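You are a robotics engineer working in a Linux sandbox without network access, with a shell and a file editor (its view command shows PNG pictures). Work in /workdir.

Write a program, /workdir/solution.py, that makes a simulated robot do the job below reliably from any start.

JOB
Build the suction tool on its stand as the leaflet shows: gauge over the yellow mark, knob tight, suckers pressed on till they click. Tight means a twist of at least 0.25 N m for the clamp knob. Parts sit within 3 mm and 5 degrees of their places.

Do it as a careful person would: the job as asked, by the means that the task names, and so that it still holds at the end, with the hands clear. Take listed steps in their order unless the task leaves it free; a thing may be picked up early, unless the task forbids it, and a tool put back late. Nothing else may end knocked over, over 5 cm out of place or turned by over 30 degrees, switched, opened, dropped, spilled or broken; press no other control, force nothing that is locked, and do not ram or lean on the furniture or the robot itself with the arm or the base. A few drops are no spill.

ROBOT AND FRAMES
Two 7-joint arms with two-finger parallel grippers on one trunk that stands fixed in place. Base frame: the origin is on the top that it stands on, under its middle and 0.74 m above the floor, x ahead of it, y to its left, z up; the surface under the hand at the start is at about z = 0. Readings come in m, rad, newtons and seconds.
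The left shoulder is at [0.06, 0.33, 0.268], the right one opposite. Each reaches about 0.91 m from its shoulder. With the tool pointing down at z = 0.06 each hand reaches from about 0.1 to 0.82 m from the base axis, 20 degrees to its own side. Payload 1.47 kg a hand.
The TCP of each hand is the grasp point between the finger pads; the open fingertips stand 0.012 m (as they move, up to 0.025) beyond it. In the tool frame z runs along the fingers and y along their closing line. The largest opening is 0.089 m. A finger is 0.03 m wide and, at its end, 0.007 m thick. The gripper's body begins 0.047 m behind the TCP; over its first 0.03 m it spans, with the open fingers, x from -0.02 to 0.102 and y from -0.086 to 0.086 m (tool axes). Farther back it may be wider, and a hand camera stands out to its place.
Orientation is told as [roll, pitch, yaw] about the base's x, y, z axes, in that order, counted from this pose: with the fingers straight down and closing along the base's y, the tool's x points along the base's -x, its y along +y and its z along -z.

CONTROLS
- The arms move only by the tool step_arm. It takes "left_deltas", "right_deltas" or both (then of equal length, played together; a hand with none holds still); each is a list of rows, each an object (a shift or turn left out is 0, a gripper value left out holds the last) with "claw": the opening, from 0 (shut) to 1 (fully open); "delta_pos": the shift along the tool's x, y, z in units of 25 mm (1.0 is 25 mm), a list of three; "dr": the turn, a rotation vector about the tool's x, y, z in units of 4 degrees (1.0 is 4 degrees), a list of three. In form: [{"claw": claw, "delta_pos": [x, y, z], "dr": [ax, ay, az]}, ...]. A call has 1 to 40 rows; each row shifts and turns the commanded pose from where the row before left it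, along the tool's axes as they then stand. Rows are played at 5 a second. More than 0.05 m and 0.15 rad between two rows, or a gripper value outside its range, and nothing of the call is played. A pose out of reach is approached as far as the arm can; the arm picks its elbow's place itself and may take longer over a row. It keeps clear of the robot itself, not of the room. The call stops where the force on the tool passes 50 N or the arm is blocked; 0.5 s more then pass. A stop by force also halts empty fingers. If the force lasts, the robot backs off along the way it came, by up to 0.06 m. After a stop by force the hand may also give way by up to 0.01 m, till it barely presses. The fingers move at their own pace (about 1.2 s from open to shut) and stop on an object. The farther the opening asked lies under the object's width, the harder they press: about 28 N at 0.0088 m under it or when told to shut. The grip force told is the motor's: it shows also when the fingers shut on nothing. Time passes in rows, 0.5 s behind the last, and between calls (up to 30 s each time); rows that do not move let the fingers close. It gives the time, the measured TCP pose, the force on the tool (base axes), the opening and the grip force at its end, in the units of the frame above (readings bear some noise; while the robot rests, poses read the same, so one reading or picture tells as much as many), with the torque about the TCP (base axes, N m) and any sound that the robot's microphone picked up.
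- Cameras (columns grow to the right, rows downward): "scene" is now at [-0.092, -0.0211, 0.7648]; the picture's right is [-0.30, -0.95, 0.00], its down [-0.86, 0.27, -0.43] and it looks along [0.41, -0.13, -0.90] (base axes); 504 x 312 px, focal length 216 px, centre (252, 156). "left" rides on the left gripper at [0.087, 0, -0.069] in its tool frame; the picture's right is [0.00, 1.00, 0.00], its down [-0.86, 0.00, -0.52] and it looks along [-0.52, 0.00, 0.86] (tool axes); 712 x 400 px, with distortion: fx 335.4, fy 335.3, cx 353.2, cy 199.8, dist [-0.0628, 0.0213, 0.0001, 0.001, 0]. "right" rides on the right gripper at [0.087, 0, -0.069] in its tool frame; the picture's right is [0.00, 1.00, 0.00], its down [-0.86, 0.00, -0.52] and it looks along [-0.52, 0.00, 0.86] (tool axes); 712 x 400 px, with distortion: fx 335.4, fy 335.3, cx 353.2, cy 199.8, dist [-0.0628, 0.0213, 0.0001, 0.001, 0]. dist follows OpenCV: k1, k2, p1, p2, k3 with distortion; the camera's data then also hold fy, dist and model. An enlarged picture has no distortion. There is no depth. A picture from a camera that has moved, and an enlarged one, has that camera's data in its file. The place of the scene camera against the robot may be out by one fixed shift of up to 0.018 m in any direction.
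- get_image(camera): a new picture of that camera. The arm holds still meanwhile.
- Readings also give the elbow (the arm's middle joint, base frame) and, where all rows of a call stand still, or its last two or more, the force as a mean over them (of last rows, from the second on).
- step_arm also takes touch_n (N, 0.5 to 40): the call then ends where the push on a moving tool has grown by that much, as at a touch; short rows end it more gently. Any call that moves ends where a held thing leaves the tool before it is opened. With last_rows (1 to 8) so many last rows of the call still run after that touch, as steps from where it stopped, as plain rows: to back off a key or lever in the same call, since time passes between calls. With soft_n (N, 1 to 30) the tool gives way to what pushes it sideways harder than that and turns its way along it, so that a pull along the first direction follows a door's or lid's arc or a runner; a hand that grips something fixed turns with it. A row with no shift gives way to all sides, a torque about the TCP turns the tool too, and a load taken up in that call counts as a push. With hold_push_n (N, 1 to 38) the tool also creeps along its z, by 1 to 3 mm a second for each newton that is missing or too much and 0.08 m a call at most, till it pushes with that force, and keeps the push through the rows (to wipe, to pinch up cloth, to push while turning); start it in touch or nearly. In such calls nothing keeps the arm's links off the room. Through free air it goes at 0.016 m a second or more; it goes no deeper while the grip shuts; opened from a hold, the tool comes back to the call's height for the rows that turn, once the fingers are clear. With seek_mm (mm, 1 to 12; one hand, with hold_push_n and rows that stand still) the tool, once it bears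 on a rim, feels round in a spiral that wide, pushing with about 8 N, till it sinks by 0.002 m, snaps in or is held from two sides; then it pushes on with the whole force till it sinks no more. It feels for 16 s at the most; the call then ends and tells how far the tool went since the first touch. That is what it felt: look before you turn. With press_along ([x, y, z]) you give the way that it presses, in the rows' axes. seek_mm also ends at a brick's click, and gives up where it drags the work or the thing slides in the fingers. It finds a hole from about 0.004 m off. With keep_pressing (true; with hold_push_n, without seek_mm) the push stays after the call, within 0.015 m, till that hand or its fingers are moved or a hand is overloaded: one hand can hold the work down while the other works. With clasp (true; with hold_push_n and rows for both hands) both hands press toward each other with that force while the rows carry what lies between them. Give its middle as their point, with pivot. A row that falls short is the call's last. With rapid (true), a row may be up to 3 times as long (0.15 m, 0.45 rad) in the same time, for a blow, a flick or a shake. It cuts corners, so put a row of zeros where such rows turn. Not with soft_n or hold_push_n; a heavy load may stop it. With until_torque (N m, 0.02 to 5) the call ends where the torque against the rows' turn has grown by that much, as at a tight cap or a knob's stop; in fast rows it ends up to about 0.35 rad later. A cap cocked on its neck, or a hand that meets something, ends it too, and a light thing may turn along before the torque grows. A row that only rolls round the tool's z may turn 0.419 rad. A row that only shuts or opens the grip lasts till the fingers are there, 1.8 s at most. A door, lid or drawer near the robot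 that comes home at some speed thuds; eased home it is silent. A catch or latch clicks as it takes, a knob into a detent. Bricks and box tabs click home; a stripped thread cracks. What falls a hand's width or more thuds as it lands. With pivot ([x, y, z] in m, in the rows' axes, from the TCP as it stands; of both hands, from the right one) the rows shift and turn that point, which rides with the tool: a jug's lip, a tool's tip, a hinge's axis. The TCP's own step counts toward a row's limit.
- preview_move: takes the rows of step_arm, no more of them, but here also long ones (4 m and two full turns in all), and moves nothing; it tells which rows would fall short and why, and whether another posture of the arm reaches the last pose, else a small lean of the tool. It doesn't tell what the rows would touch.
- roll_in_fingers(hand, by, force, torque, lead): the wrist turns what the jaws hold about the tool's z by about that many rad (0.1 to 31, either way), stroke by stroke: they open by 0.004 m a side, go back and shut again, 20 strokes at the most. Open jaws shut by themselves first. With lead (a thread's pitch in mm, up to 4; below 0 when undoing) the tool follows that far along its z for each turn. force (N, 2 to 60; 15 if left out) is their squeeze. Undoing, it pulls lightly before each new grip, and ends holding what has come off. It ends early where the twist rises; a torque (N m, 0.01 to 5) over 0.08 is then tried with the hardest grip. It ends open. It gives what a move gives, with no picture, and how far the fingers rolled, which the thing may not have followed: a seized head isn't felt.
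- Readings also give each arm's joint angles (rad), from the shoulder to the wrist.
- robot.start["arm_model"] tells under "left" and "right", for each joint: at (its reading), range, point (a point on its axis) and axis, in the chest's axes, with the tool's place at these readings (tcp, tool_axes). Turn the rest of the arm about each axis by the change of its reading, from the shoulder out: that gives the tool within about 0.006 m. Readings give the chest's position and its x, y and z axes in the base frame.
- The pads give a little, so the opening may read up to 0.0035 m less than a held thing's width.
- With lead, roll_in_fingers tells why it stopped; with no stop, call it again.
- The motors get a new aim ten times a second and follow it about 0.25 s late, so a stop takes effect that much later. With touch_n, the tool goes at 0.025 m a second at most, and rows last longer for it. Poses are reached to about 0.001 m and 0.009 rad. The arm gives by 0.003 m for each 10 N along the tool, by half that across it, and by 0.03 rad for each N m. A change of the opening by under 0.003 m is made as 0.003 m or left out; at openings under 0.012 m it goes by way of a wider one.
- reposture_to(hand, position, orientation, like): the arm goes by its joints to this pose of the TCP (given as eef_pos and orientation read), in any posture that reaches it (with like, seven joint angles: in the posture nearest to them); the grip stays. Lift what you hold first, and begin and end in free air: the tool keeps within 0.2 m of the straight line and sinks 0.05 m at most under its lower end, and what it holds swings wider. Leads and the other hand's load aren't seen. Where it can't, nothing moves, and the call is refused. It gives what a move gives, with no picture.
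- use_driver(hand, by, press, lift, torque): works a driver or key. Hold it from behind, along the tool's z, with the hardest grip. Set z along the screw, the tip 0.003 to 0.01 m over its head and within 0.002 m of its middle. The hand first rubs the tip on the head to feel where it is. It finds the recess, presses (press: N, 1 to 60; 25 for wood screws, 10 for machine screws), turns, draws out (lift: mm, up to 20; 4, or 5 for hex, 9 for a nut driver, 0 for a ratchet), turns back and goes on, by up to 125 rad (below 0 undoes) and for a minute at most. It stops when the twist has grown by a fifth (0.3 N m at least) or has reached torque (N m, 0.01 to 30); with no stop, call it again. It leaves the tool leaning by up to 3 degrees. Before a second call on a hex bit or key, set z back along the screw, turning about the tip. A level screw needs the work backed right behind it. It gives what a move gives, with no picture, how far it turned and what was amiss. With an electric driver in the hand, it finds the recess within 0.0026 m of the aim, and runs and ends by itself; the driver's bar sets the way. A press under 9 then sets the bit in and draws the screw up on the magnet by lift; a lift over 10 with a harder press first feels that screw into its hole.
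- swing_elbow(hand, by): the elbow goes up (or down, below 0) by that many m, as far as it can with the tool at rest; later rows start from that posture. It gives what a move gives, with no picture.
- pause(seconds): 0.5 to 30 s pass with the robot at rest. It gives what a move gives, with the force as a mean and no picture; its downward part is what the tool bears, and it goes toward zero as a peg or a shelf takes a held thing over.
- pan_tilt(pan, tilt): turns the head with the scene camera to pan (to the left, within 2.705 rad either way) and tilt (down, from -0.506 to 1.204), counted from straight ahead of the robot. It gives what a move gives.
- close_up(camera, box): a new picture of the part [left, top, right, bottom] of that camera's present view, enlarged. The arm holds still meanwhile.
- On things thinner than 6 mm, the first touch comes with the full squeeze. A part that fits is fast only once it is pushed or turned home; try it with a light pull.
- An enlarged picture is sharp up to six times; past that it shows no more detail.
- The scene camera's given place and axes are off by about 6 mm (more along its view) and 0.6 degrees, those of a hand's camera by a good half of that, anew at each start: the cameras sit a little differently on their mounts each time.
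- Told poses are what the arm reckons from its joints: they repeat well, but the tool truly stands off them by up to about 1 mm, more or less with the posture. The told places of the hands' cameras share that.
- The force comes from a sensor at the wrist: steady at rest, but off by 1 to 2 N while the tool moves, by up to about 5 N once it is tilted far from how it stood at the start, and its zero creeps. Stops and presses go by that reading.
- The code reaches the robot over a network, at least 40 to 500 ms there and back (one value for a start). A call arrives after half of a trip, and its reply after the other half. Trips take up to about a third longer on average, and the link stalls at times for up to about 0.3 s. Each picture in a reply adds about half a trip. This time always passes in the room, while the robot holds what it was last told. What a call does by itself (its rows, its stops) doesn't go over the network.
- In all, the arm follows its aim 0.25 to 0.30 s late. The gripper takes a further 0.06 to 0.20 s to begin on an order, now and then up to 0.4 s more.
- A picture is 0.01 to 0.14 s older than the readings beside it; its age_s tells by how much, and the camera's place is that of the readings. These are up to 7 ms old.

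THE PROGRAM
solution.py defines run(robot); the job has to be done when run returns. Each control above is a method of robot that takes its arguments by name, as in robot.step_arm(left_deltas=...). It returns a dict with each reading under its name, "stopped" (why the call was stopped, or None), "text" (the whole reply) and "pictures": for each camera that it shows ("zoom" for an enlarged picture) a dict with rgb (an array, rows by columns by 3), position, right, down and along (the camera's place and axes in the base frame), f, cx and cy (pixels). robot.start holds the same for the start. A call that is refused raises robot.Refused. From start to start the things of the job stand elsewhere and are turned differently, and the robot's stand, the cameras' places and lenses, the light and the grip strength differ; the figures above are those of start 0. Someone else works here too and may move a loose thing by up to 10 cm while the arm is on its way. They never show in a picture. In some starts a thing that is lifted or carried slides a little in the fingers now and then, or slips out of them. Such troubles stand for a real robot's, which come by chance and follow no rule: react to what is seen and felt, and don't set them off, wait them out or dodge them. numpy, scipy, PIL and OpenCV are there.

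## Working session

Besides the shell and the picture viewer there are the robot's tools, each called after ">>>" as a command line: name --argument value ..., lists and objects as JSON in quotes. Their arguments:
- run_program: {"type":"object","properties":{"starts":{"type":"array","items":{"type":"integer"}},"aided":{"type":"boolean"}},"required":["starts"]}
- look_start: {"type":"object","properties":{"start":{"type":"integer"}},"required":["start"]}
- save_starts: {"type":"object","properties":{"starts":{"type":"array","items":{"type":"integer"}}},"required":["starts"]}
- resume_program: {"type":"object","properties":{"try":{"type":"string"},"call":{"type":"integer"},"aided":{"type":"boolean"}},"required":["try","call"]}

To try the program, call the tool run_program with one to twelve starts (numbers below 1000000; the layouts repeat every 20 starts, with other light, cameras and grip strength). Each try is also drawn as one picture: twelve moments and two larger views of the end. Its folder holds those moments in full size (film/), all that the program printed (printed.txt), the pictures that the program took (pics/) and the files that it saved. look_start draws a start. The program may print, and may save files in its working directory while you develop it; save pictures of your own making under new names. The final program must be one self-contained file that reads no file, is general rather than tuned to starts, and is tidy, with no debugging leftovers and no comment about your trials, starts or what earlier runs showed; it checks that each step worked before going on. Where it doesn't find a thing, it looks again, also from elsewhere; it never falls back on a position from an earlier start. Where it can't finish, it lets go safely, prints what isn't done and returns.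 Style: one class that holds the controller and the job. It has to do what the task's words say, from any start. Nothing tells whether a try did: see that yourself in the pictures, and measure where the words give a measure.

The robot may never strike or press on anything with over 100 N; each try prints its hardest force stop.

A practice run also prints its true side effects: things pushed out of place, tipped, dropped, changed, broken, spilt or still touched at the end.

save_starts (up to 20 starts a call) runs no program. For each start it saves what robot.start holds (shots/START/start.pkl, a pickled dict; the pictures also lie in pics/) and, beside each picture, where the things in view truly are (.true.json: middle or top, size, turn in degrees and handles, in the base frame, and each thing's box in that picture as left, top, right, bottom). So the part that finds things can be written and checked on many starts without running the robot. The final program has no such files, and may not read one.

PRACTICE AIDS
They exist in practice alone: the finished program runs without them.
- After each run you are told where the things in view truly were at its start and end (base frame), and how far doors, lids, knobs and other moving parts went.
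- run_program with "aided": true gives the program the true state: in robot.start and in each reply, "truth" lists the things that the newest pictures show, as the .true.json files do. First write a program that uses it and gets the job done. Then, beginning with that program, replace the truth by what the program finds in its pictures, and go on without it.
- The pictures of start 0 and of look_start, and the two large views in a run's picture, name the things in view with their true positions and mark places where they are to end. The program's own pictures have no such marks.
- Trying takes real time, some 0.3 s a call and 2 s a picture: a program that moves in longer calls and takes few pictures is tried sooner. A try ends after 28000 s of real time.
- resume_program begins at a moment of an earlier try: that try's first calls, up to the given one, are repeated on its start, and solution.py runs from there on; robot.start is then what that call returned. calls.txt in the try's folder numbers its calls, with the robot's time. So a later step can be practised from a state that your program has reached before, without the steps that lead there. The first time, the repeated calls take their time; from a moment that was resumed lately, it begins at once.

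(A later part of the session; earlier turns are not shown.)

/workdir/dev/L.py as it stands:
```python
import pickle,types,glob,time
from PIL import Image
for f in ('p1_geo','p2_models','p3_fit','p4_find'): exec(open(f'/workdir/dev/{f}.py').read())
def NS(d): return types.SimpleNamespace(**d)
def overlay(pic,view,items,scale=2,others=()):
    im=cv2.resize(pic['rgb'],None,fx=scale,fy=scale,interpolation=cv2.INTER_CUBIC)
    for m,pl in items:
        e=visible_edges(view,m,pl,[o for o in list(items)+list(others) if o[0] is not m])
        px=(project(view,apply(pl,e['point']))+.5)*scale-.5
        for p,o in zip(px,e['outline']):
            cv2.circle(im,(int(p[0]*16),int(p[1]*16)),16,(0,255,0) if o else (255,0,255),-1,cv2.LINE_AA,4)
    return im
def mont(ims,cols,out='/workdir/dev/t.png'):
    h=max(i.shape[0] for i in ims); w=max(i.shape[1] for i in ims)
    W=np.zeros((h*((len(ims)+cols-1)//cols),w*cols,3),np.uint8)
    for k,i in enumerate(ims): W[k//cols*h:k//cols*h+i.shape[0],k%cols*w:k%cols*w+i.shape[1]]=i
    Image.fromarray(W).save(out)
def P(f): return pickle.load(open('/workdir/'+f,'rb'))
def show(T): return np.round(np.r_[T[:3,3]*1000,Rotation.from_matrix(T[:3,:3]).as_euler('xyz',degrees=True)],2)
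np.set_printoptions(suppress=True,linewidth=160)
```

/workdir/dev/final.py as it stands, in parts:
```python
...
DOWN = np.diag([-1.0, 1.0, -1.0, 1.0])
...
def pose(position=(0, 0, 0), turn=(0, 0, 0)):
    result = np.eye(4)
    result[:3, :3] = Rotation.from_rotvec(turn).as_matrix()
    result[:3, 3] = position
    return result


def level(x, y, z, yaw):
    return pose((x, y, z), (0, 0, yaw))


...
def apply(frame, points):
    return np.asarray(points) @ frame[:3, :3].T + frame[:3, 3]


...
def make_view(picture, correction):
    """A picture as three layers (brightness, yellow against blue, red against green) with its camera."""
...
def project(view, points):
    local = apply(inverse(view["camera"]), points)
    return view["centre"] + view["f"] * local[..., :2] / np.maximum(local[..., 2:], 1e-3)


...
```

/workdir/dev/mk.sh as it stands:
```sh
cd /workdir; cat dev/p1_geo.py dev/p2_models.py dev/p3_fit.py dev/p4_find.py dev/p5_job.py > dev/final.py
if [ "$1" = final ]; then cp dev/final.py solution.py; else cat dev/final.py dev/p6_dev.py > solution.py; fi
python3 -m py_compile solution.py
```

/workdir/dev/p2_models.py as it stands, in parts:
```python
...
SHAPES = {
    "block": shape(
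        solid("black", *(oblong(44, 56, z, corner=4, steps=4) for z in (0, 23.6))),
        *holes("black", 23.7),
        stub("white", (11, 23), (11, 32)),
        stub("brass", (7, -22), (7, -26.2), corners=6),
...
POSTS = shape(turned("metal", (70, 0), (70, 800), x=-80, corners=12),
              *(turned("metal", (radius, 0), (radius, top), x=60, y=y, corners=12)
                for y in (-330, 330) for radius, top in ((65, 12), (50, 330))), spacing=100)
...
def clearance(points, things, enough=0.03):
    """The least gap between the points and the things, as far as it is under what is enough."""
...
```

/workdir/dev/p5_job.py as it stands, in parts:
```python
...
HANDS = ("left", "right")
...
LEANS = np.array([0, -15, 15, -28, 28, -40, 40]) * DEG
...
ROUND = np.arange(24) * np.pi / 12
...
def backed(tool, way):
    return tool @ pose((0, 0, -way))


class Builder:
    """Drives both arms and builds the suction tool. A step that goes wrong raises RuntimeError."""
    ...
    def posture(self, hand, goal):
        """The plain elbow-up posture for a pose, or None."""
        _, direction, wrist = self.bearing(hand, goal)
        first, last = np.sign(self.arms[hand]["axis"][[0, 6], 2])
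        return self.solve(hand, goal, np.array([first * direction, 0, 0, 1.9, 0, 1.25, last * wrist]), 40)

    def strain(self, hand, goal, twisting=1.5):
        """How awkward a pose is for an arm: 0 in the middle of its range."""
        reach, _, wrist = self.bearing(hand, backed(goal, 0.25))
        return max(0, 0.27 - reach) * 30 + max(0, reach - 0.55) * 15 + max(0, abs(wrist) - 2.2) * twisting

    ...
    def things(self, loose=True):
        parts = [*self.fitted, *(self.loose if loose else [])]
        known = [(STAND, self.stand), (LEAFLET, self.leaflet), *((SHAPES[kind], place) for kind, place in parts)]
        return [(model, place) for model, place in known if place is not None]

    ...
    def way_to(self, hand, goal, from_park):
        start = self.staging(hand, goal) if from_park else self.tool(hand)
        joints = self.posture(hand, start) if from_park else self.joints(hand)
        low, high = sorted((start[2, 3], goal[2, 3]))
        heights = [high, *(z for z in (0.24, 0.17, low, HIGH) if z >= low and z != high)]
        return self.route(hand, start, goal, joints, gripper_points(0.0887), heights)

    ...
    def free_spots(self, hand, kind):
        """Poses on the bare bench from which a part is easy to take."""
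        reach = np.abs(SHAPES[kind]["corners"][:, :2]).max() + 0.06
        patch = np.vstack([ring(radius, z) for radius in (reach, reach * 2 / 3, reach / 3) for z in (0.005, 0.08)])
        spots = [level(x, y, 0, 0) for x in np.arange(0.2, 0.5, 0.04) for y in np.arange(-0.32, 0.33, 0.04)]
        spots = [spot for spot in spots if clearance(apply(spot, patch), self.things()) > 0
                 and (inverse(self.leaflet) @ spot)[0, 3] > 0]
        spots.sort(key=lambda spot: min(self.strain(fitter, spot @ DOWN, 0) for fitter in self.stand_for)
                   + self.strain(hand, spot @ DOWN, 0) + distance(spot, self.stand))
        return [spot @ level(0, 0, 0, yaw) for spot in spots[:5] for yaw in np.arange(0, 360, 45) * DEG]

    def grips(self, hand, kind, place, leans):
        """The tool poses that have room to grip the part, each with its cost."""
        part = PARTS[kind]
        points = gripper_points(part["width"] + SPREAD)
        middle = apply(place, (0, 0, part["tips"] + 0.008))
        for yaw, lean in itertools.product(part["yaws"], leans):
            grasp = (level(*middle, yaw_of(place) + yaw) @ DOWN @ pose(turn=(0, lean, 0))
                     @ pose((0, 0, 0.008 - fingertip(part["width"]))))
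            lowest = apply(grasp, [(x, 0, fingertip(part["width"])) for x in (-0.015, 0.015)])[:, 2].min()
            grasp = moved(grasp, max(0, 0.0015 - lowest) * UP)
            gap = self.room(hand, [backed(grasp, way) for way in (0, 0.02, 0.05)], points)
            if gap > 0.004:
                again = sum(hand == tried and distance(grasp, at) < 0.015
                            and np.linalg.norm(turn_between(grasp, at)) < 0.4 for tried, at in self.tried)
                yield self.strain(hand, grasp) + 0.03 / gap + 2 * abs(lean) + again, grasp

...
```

View /workdir/dev/t.png

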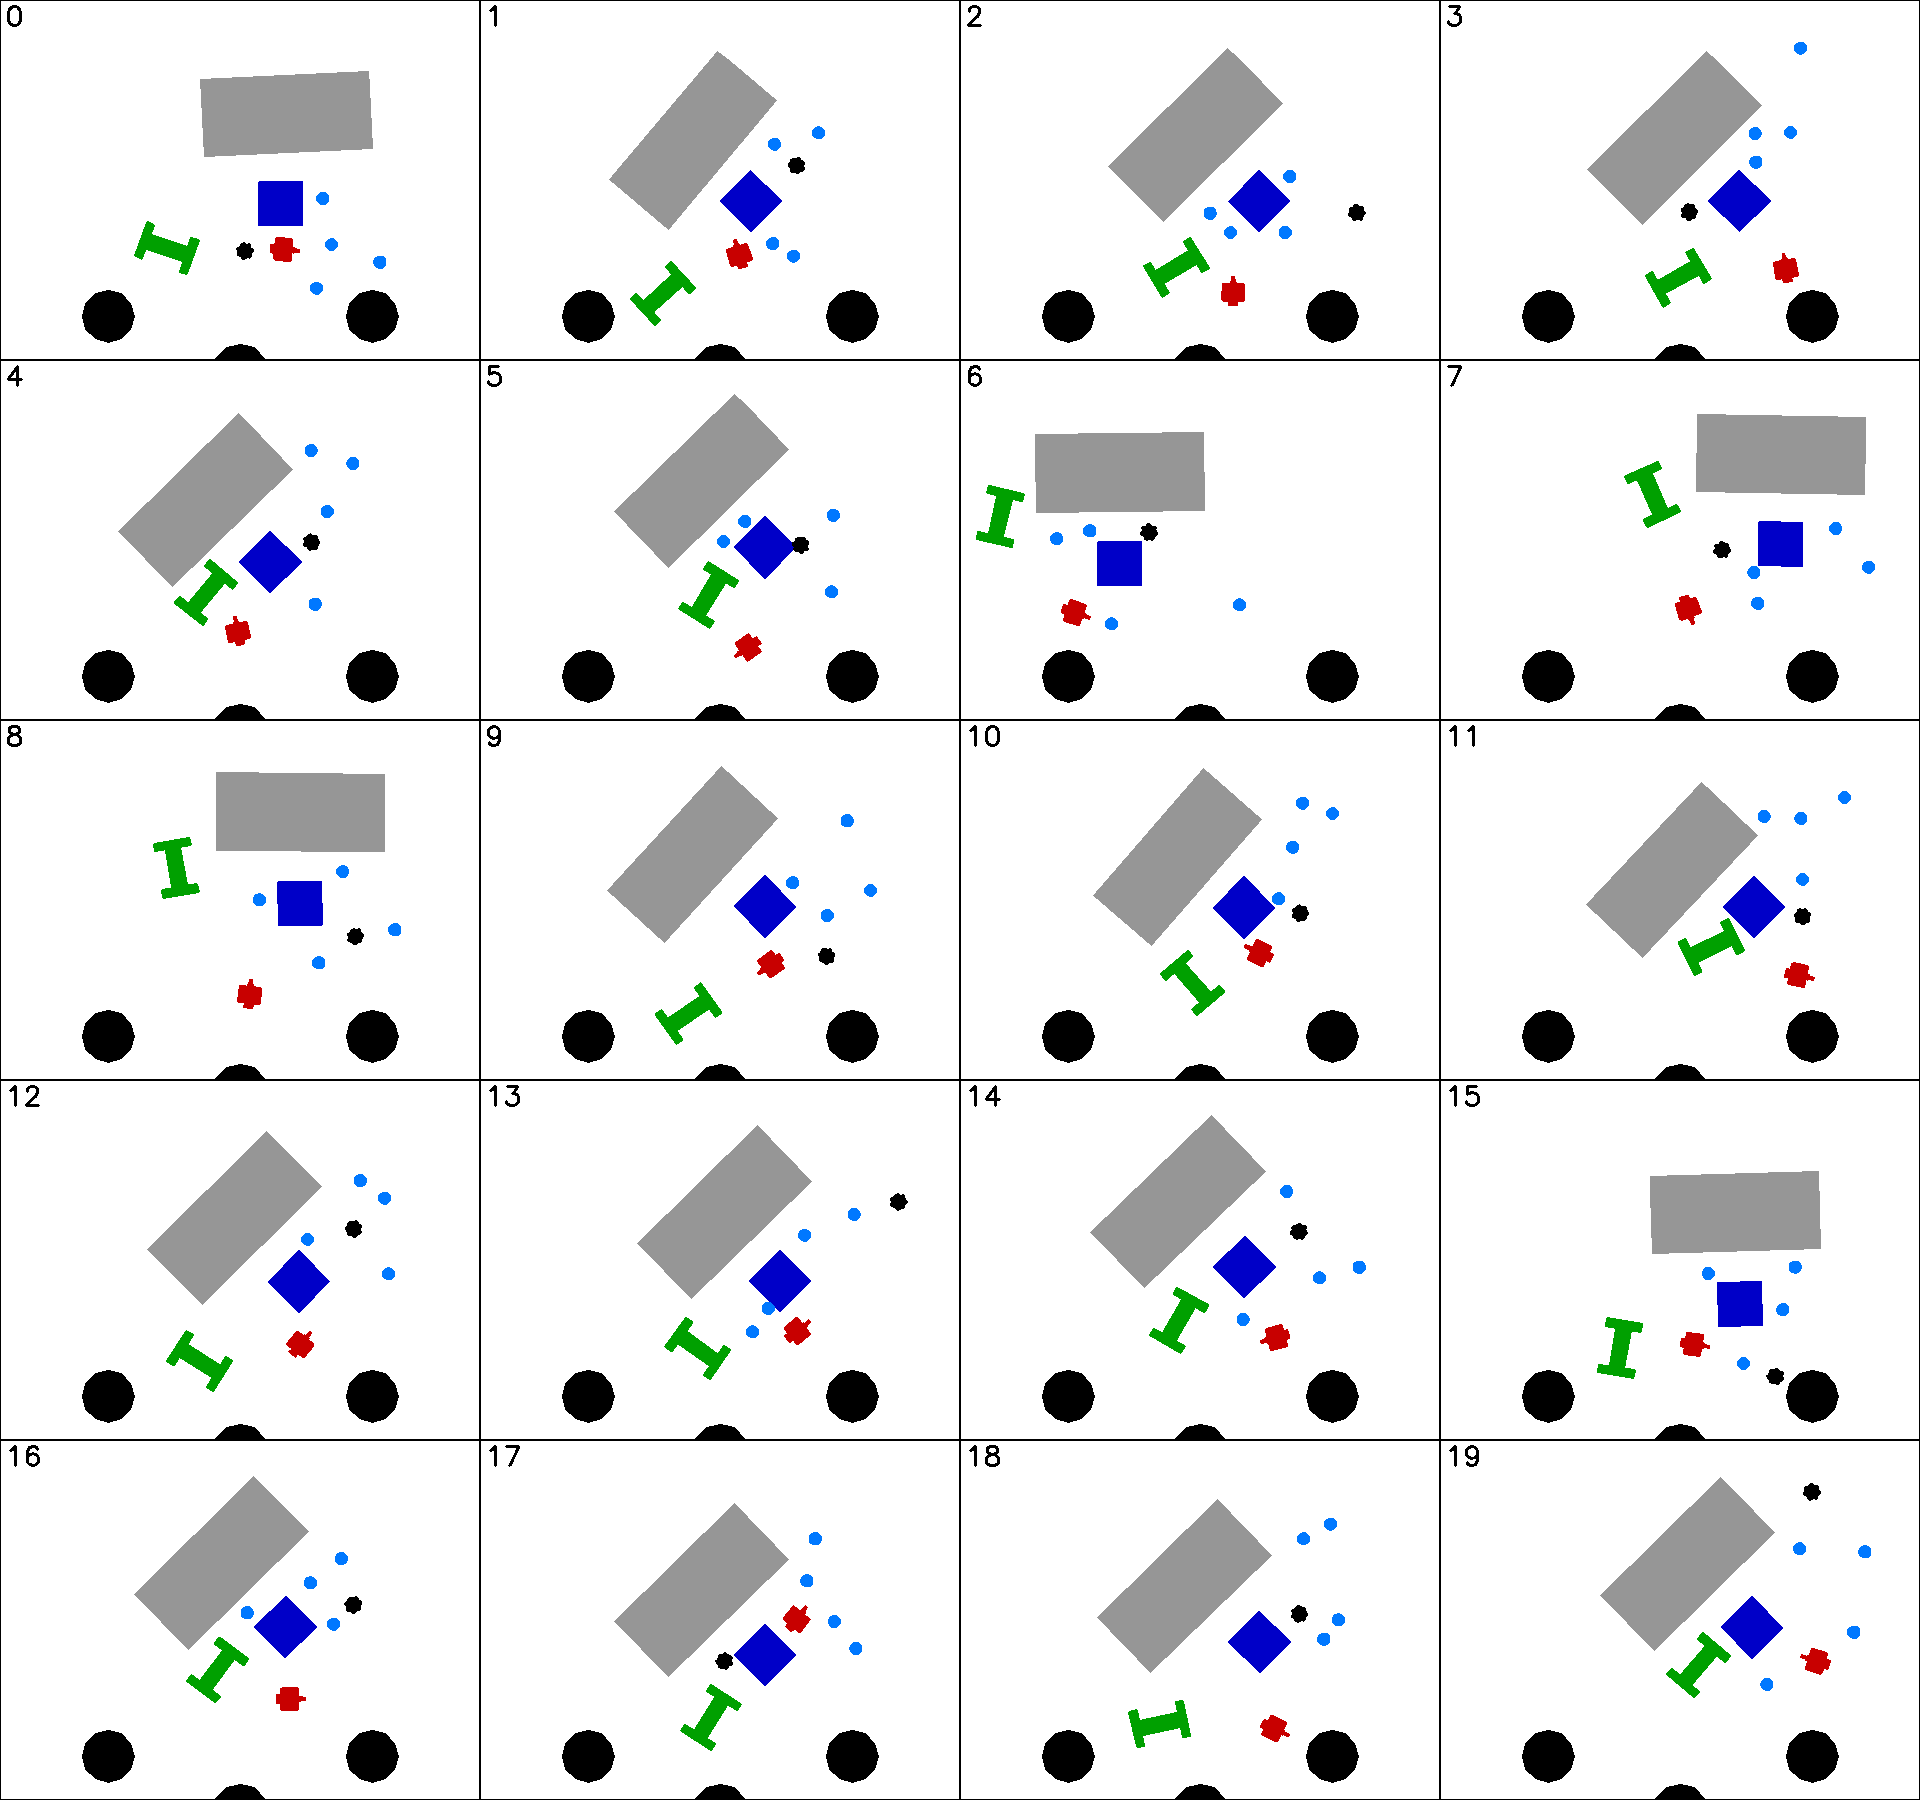

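```bash
cd /workdir && cat > dev/t.py <<'E'
exec(open('/workdir/dev/L.py').read()); exec(open('/workdir/dev/p5_job.py').read())
ims=[]
for i in (0,3,6,11,15,18):
    pic=P(f'shots/{i}/start.pkl')['pictures']['scene']; v=make_view(pic,np.eye(4)); im=pic['rgb'].copy()
    for x in np.arange(0,0.81,0.2):
        for y in np.arange(-0.6,0.61,0.2):
            p=project(v,np.array([x,y,0.])); cv2.circle(im,(int(p[0]),int(p[1])),2,(0,255,0),-1)
    ims.append(im)
mont(ims,3)
lay=P('dev/layouts.pkl'); i=11
r=types.SimpleNamespace(start=P(f'shots/{i}/start.pkl')); b=Builder(r); L=lay[i]; sh=pose((*-L['shift'],0))
b.stand=sh@L['S']; b.leaflet=sh@L['L']; b.loose=[(k,sh@p) for k,p in L['parts']]; b.stand_for={h:b.stand for h in HANDS}; b.parked=set(HANDS)
place=dict(b.loose)['block']
for h in HANDS: print([show(s)[:2] for s in b.free_spots(h,'block')[::8]])
b.loose=[x for x in b.loose if x[0]!='block']
for h in HANDS:
    for c,g in b.grips(h,'block',place,LEANS):
        print(h,round(c,1),show(g@DOWN),b.posture(h,g) is not None, b.way_to(h,backed(g,.09),True) is not None)
E
python3 dev/t.py
```

```text
[]
[]
left 6.1 [ 212.19 -291.99   26.22    0.     15.     78.54] True False
left 3.0 [ 212.76 -289.19   27.59    0.     28.     78.54] True False
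left 8.7 [ 209.76 -303.99   27.67    0.    -40.     78.54] False False
left 2.7 [ 213.23 -286.89   27.67    0.     40.     78.54] True False
left 6.5 [ 212.19 -291.99   26.22    0.    -15.   -101.46] True False
left 2.7 [ 212.76 -289.19   27.59    0.    -28.   -101.46] True False
left 3.8 [ 213.23 -286.89   27.67    0.    -40.   -101.46] True False
left 9.6 [ 209.76 -303.99   27.67    0.     40.   -101.46] False False
right 4.4 [ 211.49 -295.44   25.58    0.      0.     78.54] False True
right 6.4 [ 210.79 -298.88   26.22    0.    -15.     78.54] False False
right 4.0 [ 212.19 -291.99   26.22    0.     15.     78.54] True True
right 7.7 [ 210.23 -301.69   27.59    0.    -28.     78.54] False True
right 3.5 [ 212.76 -289.19   27.59    0.     28.     78.54] True True
right 7.5 [ 209.76 -303.99   27.67    0.    -40.     78.54] True True
right 3.0 [ 213.23 -286.89   27.67    0.     40.     78.54] True True
right 4.4 [ 211.49 -295.44   25.58    0.      0.   -101.46] False True
right 3.8 [ 212.19 -291.99   26.22    0.    -15.   -101.46] True True
right 6.4 [ 210.79 -298.88   26.22    0.     15.   -101.46] False False
right 3.2 [ 212.76 -289.19   27.59    0.    -28.   -101.46] True True
right 7.7 [ 210.23 -301.69   27.59   -0.     28.   -101.46] False True
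right 3.2 [ 213.23 -286.89   27.67    0.    -40.   -101.46] True True
right 7.6 [ 209.76 -303.99   27.67    0.     40.   -101.46] True True
```

View /workdir/dev/t.png

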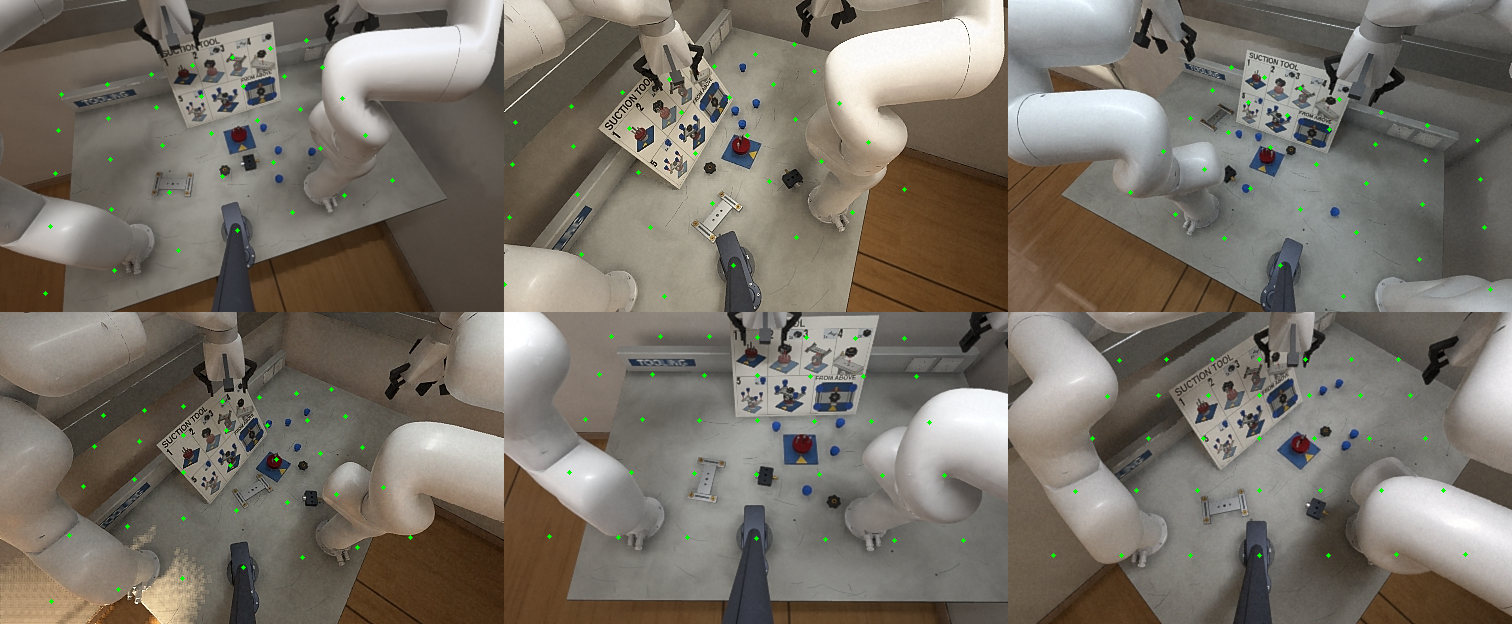

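```bash
cd /workdir && python3 - <<'E'
s=open('dev/p5_job.py').read()
a=s.index('        reach = np.abs(SHAPES[kind]["corners"][:, :2]).max() + 0.06'); b=s.index("    def grips(")
s=s[:a]+'''        radius, spots = np.linalg.norm(SHAPES[kind]["corners"][:, :2], axis=1).max(), []
        for x, y in itertools.product(np.arange(0, 0.29, 0.035), np.arange(-0.28, 0.29, 0.035)):
            spot = self.stand @ level(x, y, 0, 0)
            column = apply(spot, [(0, 0, z) for z in (0.005, 0.02, 0.08, 0.11)])
            gap = clearance(column, [*self.things(), (POSTS, np.eye(4))], radius + 0.08) - radius
            strain = min(self.strain(fitter, spot @ DOWN, 0) for fitter in self.stand_for)
            if gap > 0.025 and strain < 1:
                spots.append((2 * strain + self.strain(hand, spot @ DOWN, 0) + np.hypot(x, y) + 0.1 / gap, spot))
        spots.sort(key=lambda spot: spot[0])
        return [spot @ level(0, 0, 0, yaw) for _, spot in spots[:5] for yaw in ROUND[::3]]

'''+s[b:]
s=s.replace("+ max(0, abs(wrist) - 2.2) * twisting","+ twisting * max(0.1 * abs(wrist), abs(wrist) - 2)")
open('dev/p5_job.py','w').write(s)
E
python3 dev/tplan.py; sh dev/mk.sh
```

```text
0 bl r47 g11 w-25>56|fr r54 g30 w-1>50|kl r38 g28 w-87>-66|sl r59 g25 w-3>-4|sr r32 g13 w-113>-89|MOVE r g30 lean28 [ 129. -191.]>[166. -30.]|sl r38 g30 w-2>49|MOVE r g30 lean28 [ 195. -350.]>[166.   5.]|sr r35 g30 w2>-5 5
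1 br r32 g11 w-45>4|fr r48 g30 w-131>-86|kr r40 g17 w-24>-20|sl r50 g28 w-51>-23|sl r54 g30 w-1>6|sr r47 g30 w5>-1|sr r47 g11 w-9>-5 2
2 bl r42 g30 w81>105|fr r41 g30 w49>103|kr r27 g30 w8>0|sr r40 g18 w40>40|sl r58 g20 w-81>-3|MOVE r g29 lean28 [268. -76.]>[ 423. -370.]|sr r37 g30 w7>3|MOVE r g30 lean40 [ 409. -224.]>[ 349. -346.]|sr r29 g30 w4>20 4
3 MOVE r g30 lean28 [ 177. -265.]>[ 323. -421.]|br r28 g30 w-26>13|fr r35 g30 w46>103|kr r40 g13 w35>2|sr r46 g30 w-7>-6|sr r48 g19 w-167>-117|sr r67 g30 w-3>3|sr r41 g6 w-65>-10 2
4 br r35 g30 w-60>3|fl r32 g28 w10>10|kr r37 g13 w-79>-76|sr r43 g30 w-0>-2|sl r55 g30 w-4>1|sr r53 g30 w-5>-5|sr r58 g30 w-60>-19 1
5 bl r41 g30 w25>-81|fl r36 g30 w25>9|MOVE r g17 lean28 [ 387. -202.]>[184. -63.]|kr r29 g30 w-1>0|sr r40 g30 w-7>2|sr r22 g30 w1>2|MOVE l g9 lean15 [447. -62.]>[ 184. -113.]|sr r25 g30 w-0>3|MOVE l g9 lean40 [396.  -9.]>[ 208. -187.]|sl r54 g30 w14>71 6
6 MOVE l g30 lean28 [218. 314.]>[130.  61.]|bl r28 g30 w75>-155|fl r43 g30 w-36>-65|kl r41 g7 w-8>1|sl r34 g30 w55>73|sl r46 g30 w7>1|sl r37 g4 w-156>-113|MOVE r g30 lean28 [190. 221.]>[165.  96.]|sl r26 g30 w6>1 16
7 br r35 g30 w-43>166|fr r60 g30 w-17>76|kr r39 g23 w34>6|sr r31 g30 w-3>-3|sr r23 g30 w128>39|sr r37 g9 w-36>-25|MOVE r g26 lean40 [ 319. -185.]>[391. -42.]|sr r44 g30 w4>-4 4
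8 br r32 g30 w-78>-28|fl r45 g30 w32>-34|kr r25 g28 w-79>-73|sr r27 g30 w-3>-3|sr r42 g18 w-85>-78|sl r56 g30 w-4>40|MOVE r g29 lean40 [400. -48.]>[216. -81.]|sr r29 g30 w2>8 3
9 bl r49 g21 w15>-82|fr r41 g30 w43>101|kl r63 g30 w-20>-2|sr r31 g30 w18>6|sr r37 g30 w7>2|sr r54 g30 w-1>2|MOVE r g21 lean40 [ 443. -182.]>[ 382. -311.]|sr r32 g30 w-4>2 4
10 br r27 g22 w24>11|fr r37 g30 w-28>-79|kr r32 g22 w-121>-60|sr r48 g30 w3>2|sr r56 g30 w60>66|sr r59 g30 w-7>2|MOVE r g19 lean40 [ 403. -196.]>[ 332. -309.]|sr r27 g30 w-4>3 3
11 MOVE r g26 lean28 [ 211. -295.]>[ 456. -457.]|br r42 g30 w63>-159|fr r34 g30 w67>111|kr r30 g16 w-92>-80|sr r54 g30 w-3>-2|sr r39 g23 w-49>-33|sr r60 g30 w-7>-5|sr r56 g15 w-57>2 5
12 bl r50 g30 w36>104|fr r44 g30 w-22>-77|kr r42 g30 w-11>-11|sr r31 g30 w-7>-6|sr r54 g30 w42>33|sr r50 g30 w4>2|MOVE r g18 lean15 [ 451. -169.]>[ 445. -296.]|sr r39 g30 w-5>5 3
13 bl r55 g12 w22>104|fr r40 g30 w-18>-77|kr r50 g30 w-10>-11|sr r45 g30 w1>2|sr r30 g25 w78>84|sr r42 g18 w-61>-12|MOVE r g9 lean40 [ 279. -120.]>[199.  -0.]|sr r36 g30 w-7>20 11
14 bl r54 g30 w0>-82|fl r34 g30 w26>8|kr r42 g30 w-25>-24|sr r30 g30 w-6>2|sr r52 g30 w3>2|sr r33 g30 w-3>2|sr r29 g6 w101>5 2
15 br r32 g30 w15>143|fr r49 g30 w-85>-127|MOVE r g11 lean28 [ 109. -238.]>[219.  24.]|kr r39 g30 w-7>-10|sr r33 g14 w82>18|sr r19 g30 w-5>-9|sl r63 g5 w-20>36|MOVE r g11 lean28 [366. -71.]>[149. -47.]|sl r39 g30 w2>55 24
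16 bl r48 g30 w-17>99|fl r35 g30 w15>9|kr r38 g30 w-42>-38|sr r50 g30 w-9>-9|sr r46 g18 w-50>-58|sr r48 g10 w154>3|MOVE r g30 lean40 [ 390. -234.]>[210.  11.]|sr r37 g30 w-7>2 3
17 br r37 g13 w-61>4|fl r32 g30 w40>15|MOVE l g22 lean28 [297. -11.]>[114. -62.]|kr r27 g30 w5>-2|sr r34 g30 w7>0|sr r45 g30 w1>-2|sr r27 g30 w2>-6|sr r55 g30 w-25>-22 2
18 MOVE r g30 lean28 [ 129. -185.]>[ 323. -520.]|br r32 g30 w-9>-167|fr r44 g30 w22>-77|kr r36 g13 w-43>-26|sr r34 g30 w-27>-5|sr r55 g30 w-52>-12|sr r58 g30 w-0>3|sr r29 g11 w41>5 2
19 br r24 g30 w75>20|fr r36 g30 w88>110|kr r66 g30 w-6>-8|sr r52 g30 w-3>-3|sr r33 g30 w4>1|sr r53 g30 w-0>-4|sl r58 g14 w72>70 2
```

>>> run_program --starts '[1,4]' --aided true

```text
start 1: the program ran to its end; ended at 790 s after 361 calls; force stops 0; side effects: none; picture: runs/022_start1/film.png
truly, at the start (base frame, m): ejector block middle [0.217, -0.048, 0.012], turned -73.0 degrees; suction frame middle [0.12, 0.143, 0.012], turned -48.0 degrees; clamp knob middle [0.434, -0.191, 0.011], turned -152.0 degrees; bellows sucker middle [0.24, -0.132, 0.015], turned -44.0 degrees; bellows sucker middle [0.488, -0.137, 0.015], turned -150.0 degrees; bellows sucker middle [0.21, -0.183, 0.015], turned 172.0 degrees; bellows sucker middle [0.514, -0.247, 0.015], turned 10.0 degrees; leaflet middle [0.5, 0.064, 0.133], turned -40.0 degrees
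truly, at the end (base frame, m): ejector block middle [0.35, -0.075, 0.062], turned -45.0 degrees; suction frame middle [0.346, -0.077, 0.086], turned -45.0 degrees; clamp knob middle [0.347, -0.078, 0.095], turned -133.0 degrees; bellows sucker middle [0.328, -0.012, 0.103], turned -58.0 degrees; bellows sucker middle [0.28, -0.06, 0.103], turned -151.0 degrees; bellows sucker middle [0.412, -0.095, 0.103], turned 70.0 degrees; bellows sucker middle [0.364, -0.143, 0.103], turned -174.0 degrees
Setback: the fingers don't hold the sucker.
The suction tool is built.

start 4: the program ran to its end; ended at 950 s after 398 calls; force stops 0; side effects: none; picture: runs/022_start4/film.png
truly, at the start (base frame, m): ejector block middle [0.18, 0.001, 0.012], turned -79.0 degrees; suction frame middle [0.272, 0.079, 0.012], turned -40.0 degrees; clamp knob middle [0.395, -0.178, 0.011], turned -176.0 degrees; bellows sucker middle [0.584, -0.278, 0.015], turned 127.0 degrees; bellows sucker middle [0.468, -0.216, 0.015], turned -47.0 degrees; bellows sucker middle [0.616, -0.176, 0.015], turned 43.0 degrees; bellows sucker middle [0.243, -0.187, 0.015], turned -22.0 degrees; leaflet middle [0.506, 0.082, 0.133], turned -45.0 degrees
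truly, at the end (base frame, m): ejector block middle [0.349, -0.075, 0.062], turned -45.0 degrees; suction frame middle [0.347, -0.078, 0.086], turned -45.0 degrees; clamp knob middle [0.346, -0.078, 0.095], turned -176.0 degrees; bellows sucker middle [0.412, -0.095, 0.103], turned -22.0 degrees; bellows sucker middle [0.364, -0.143, 0.103], turned 82.0 degrees; bellows sucker middle [0.281, -0.06, 0.103], turned -27.0 degrees; bellows sucker middle [0.329, -0.012, 0.103], turned -125.0 degrees
Setback: the part slipped out of the fingers.
Setback: the part slipped out of the fingers.
Setback: the part slipped out of the fingers.
The suction tool is built.
```

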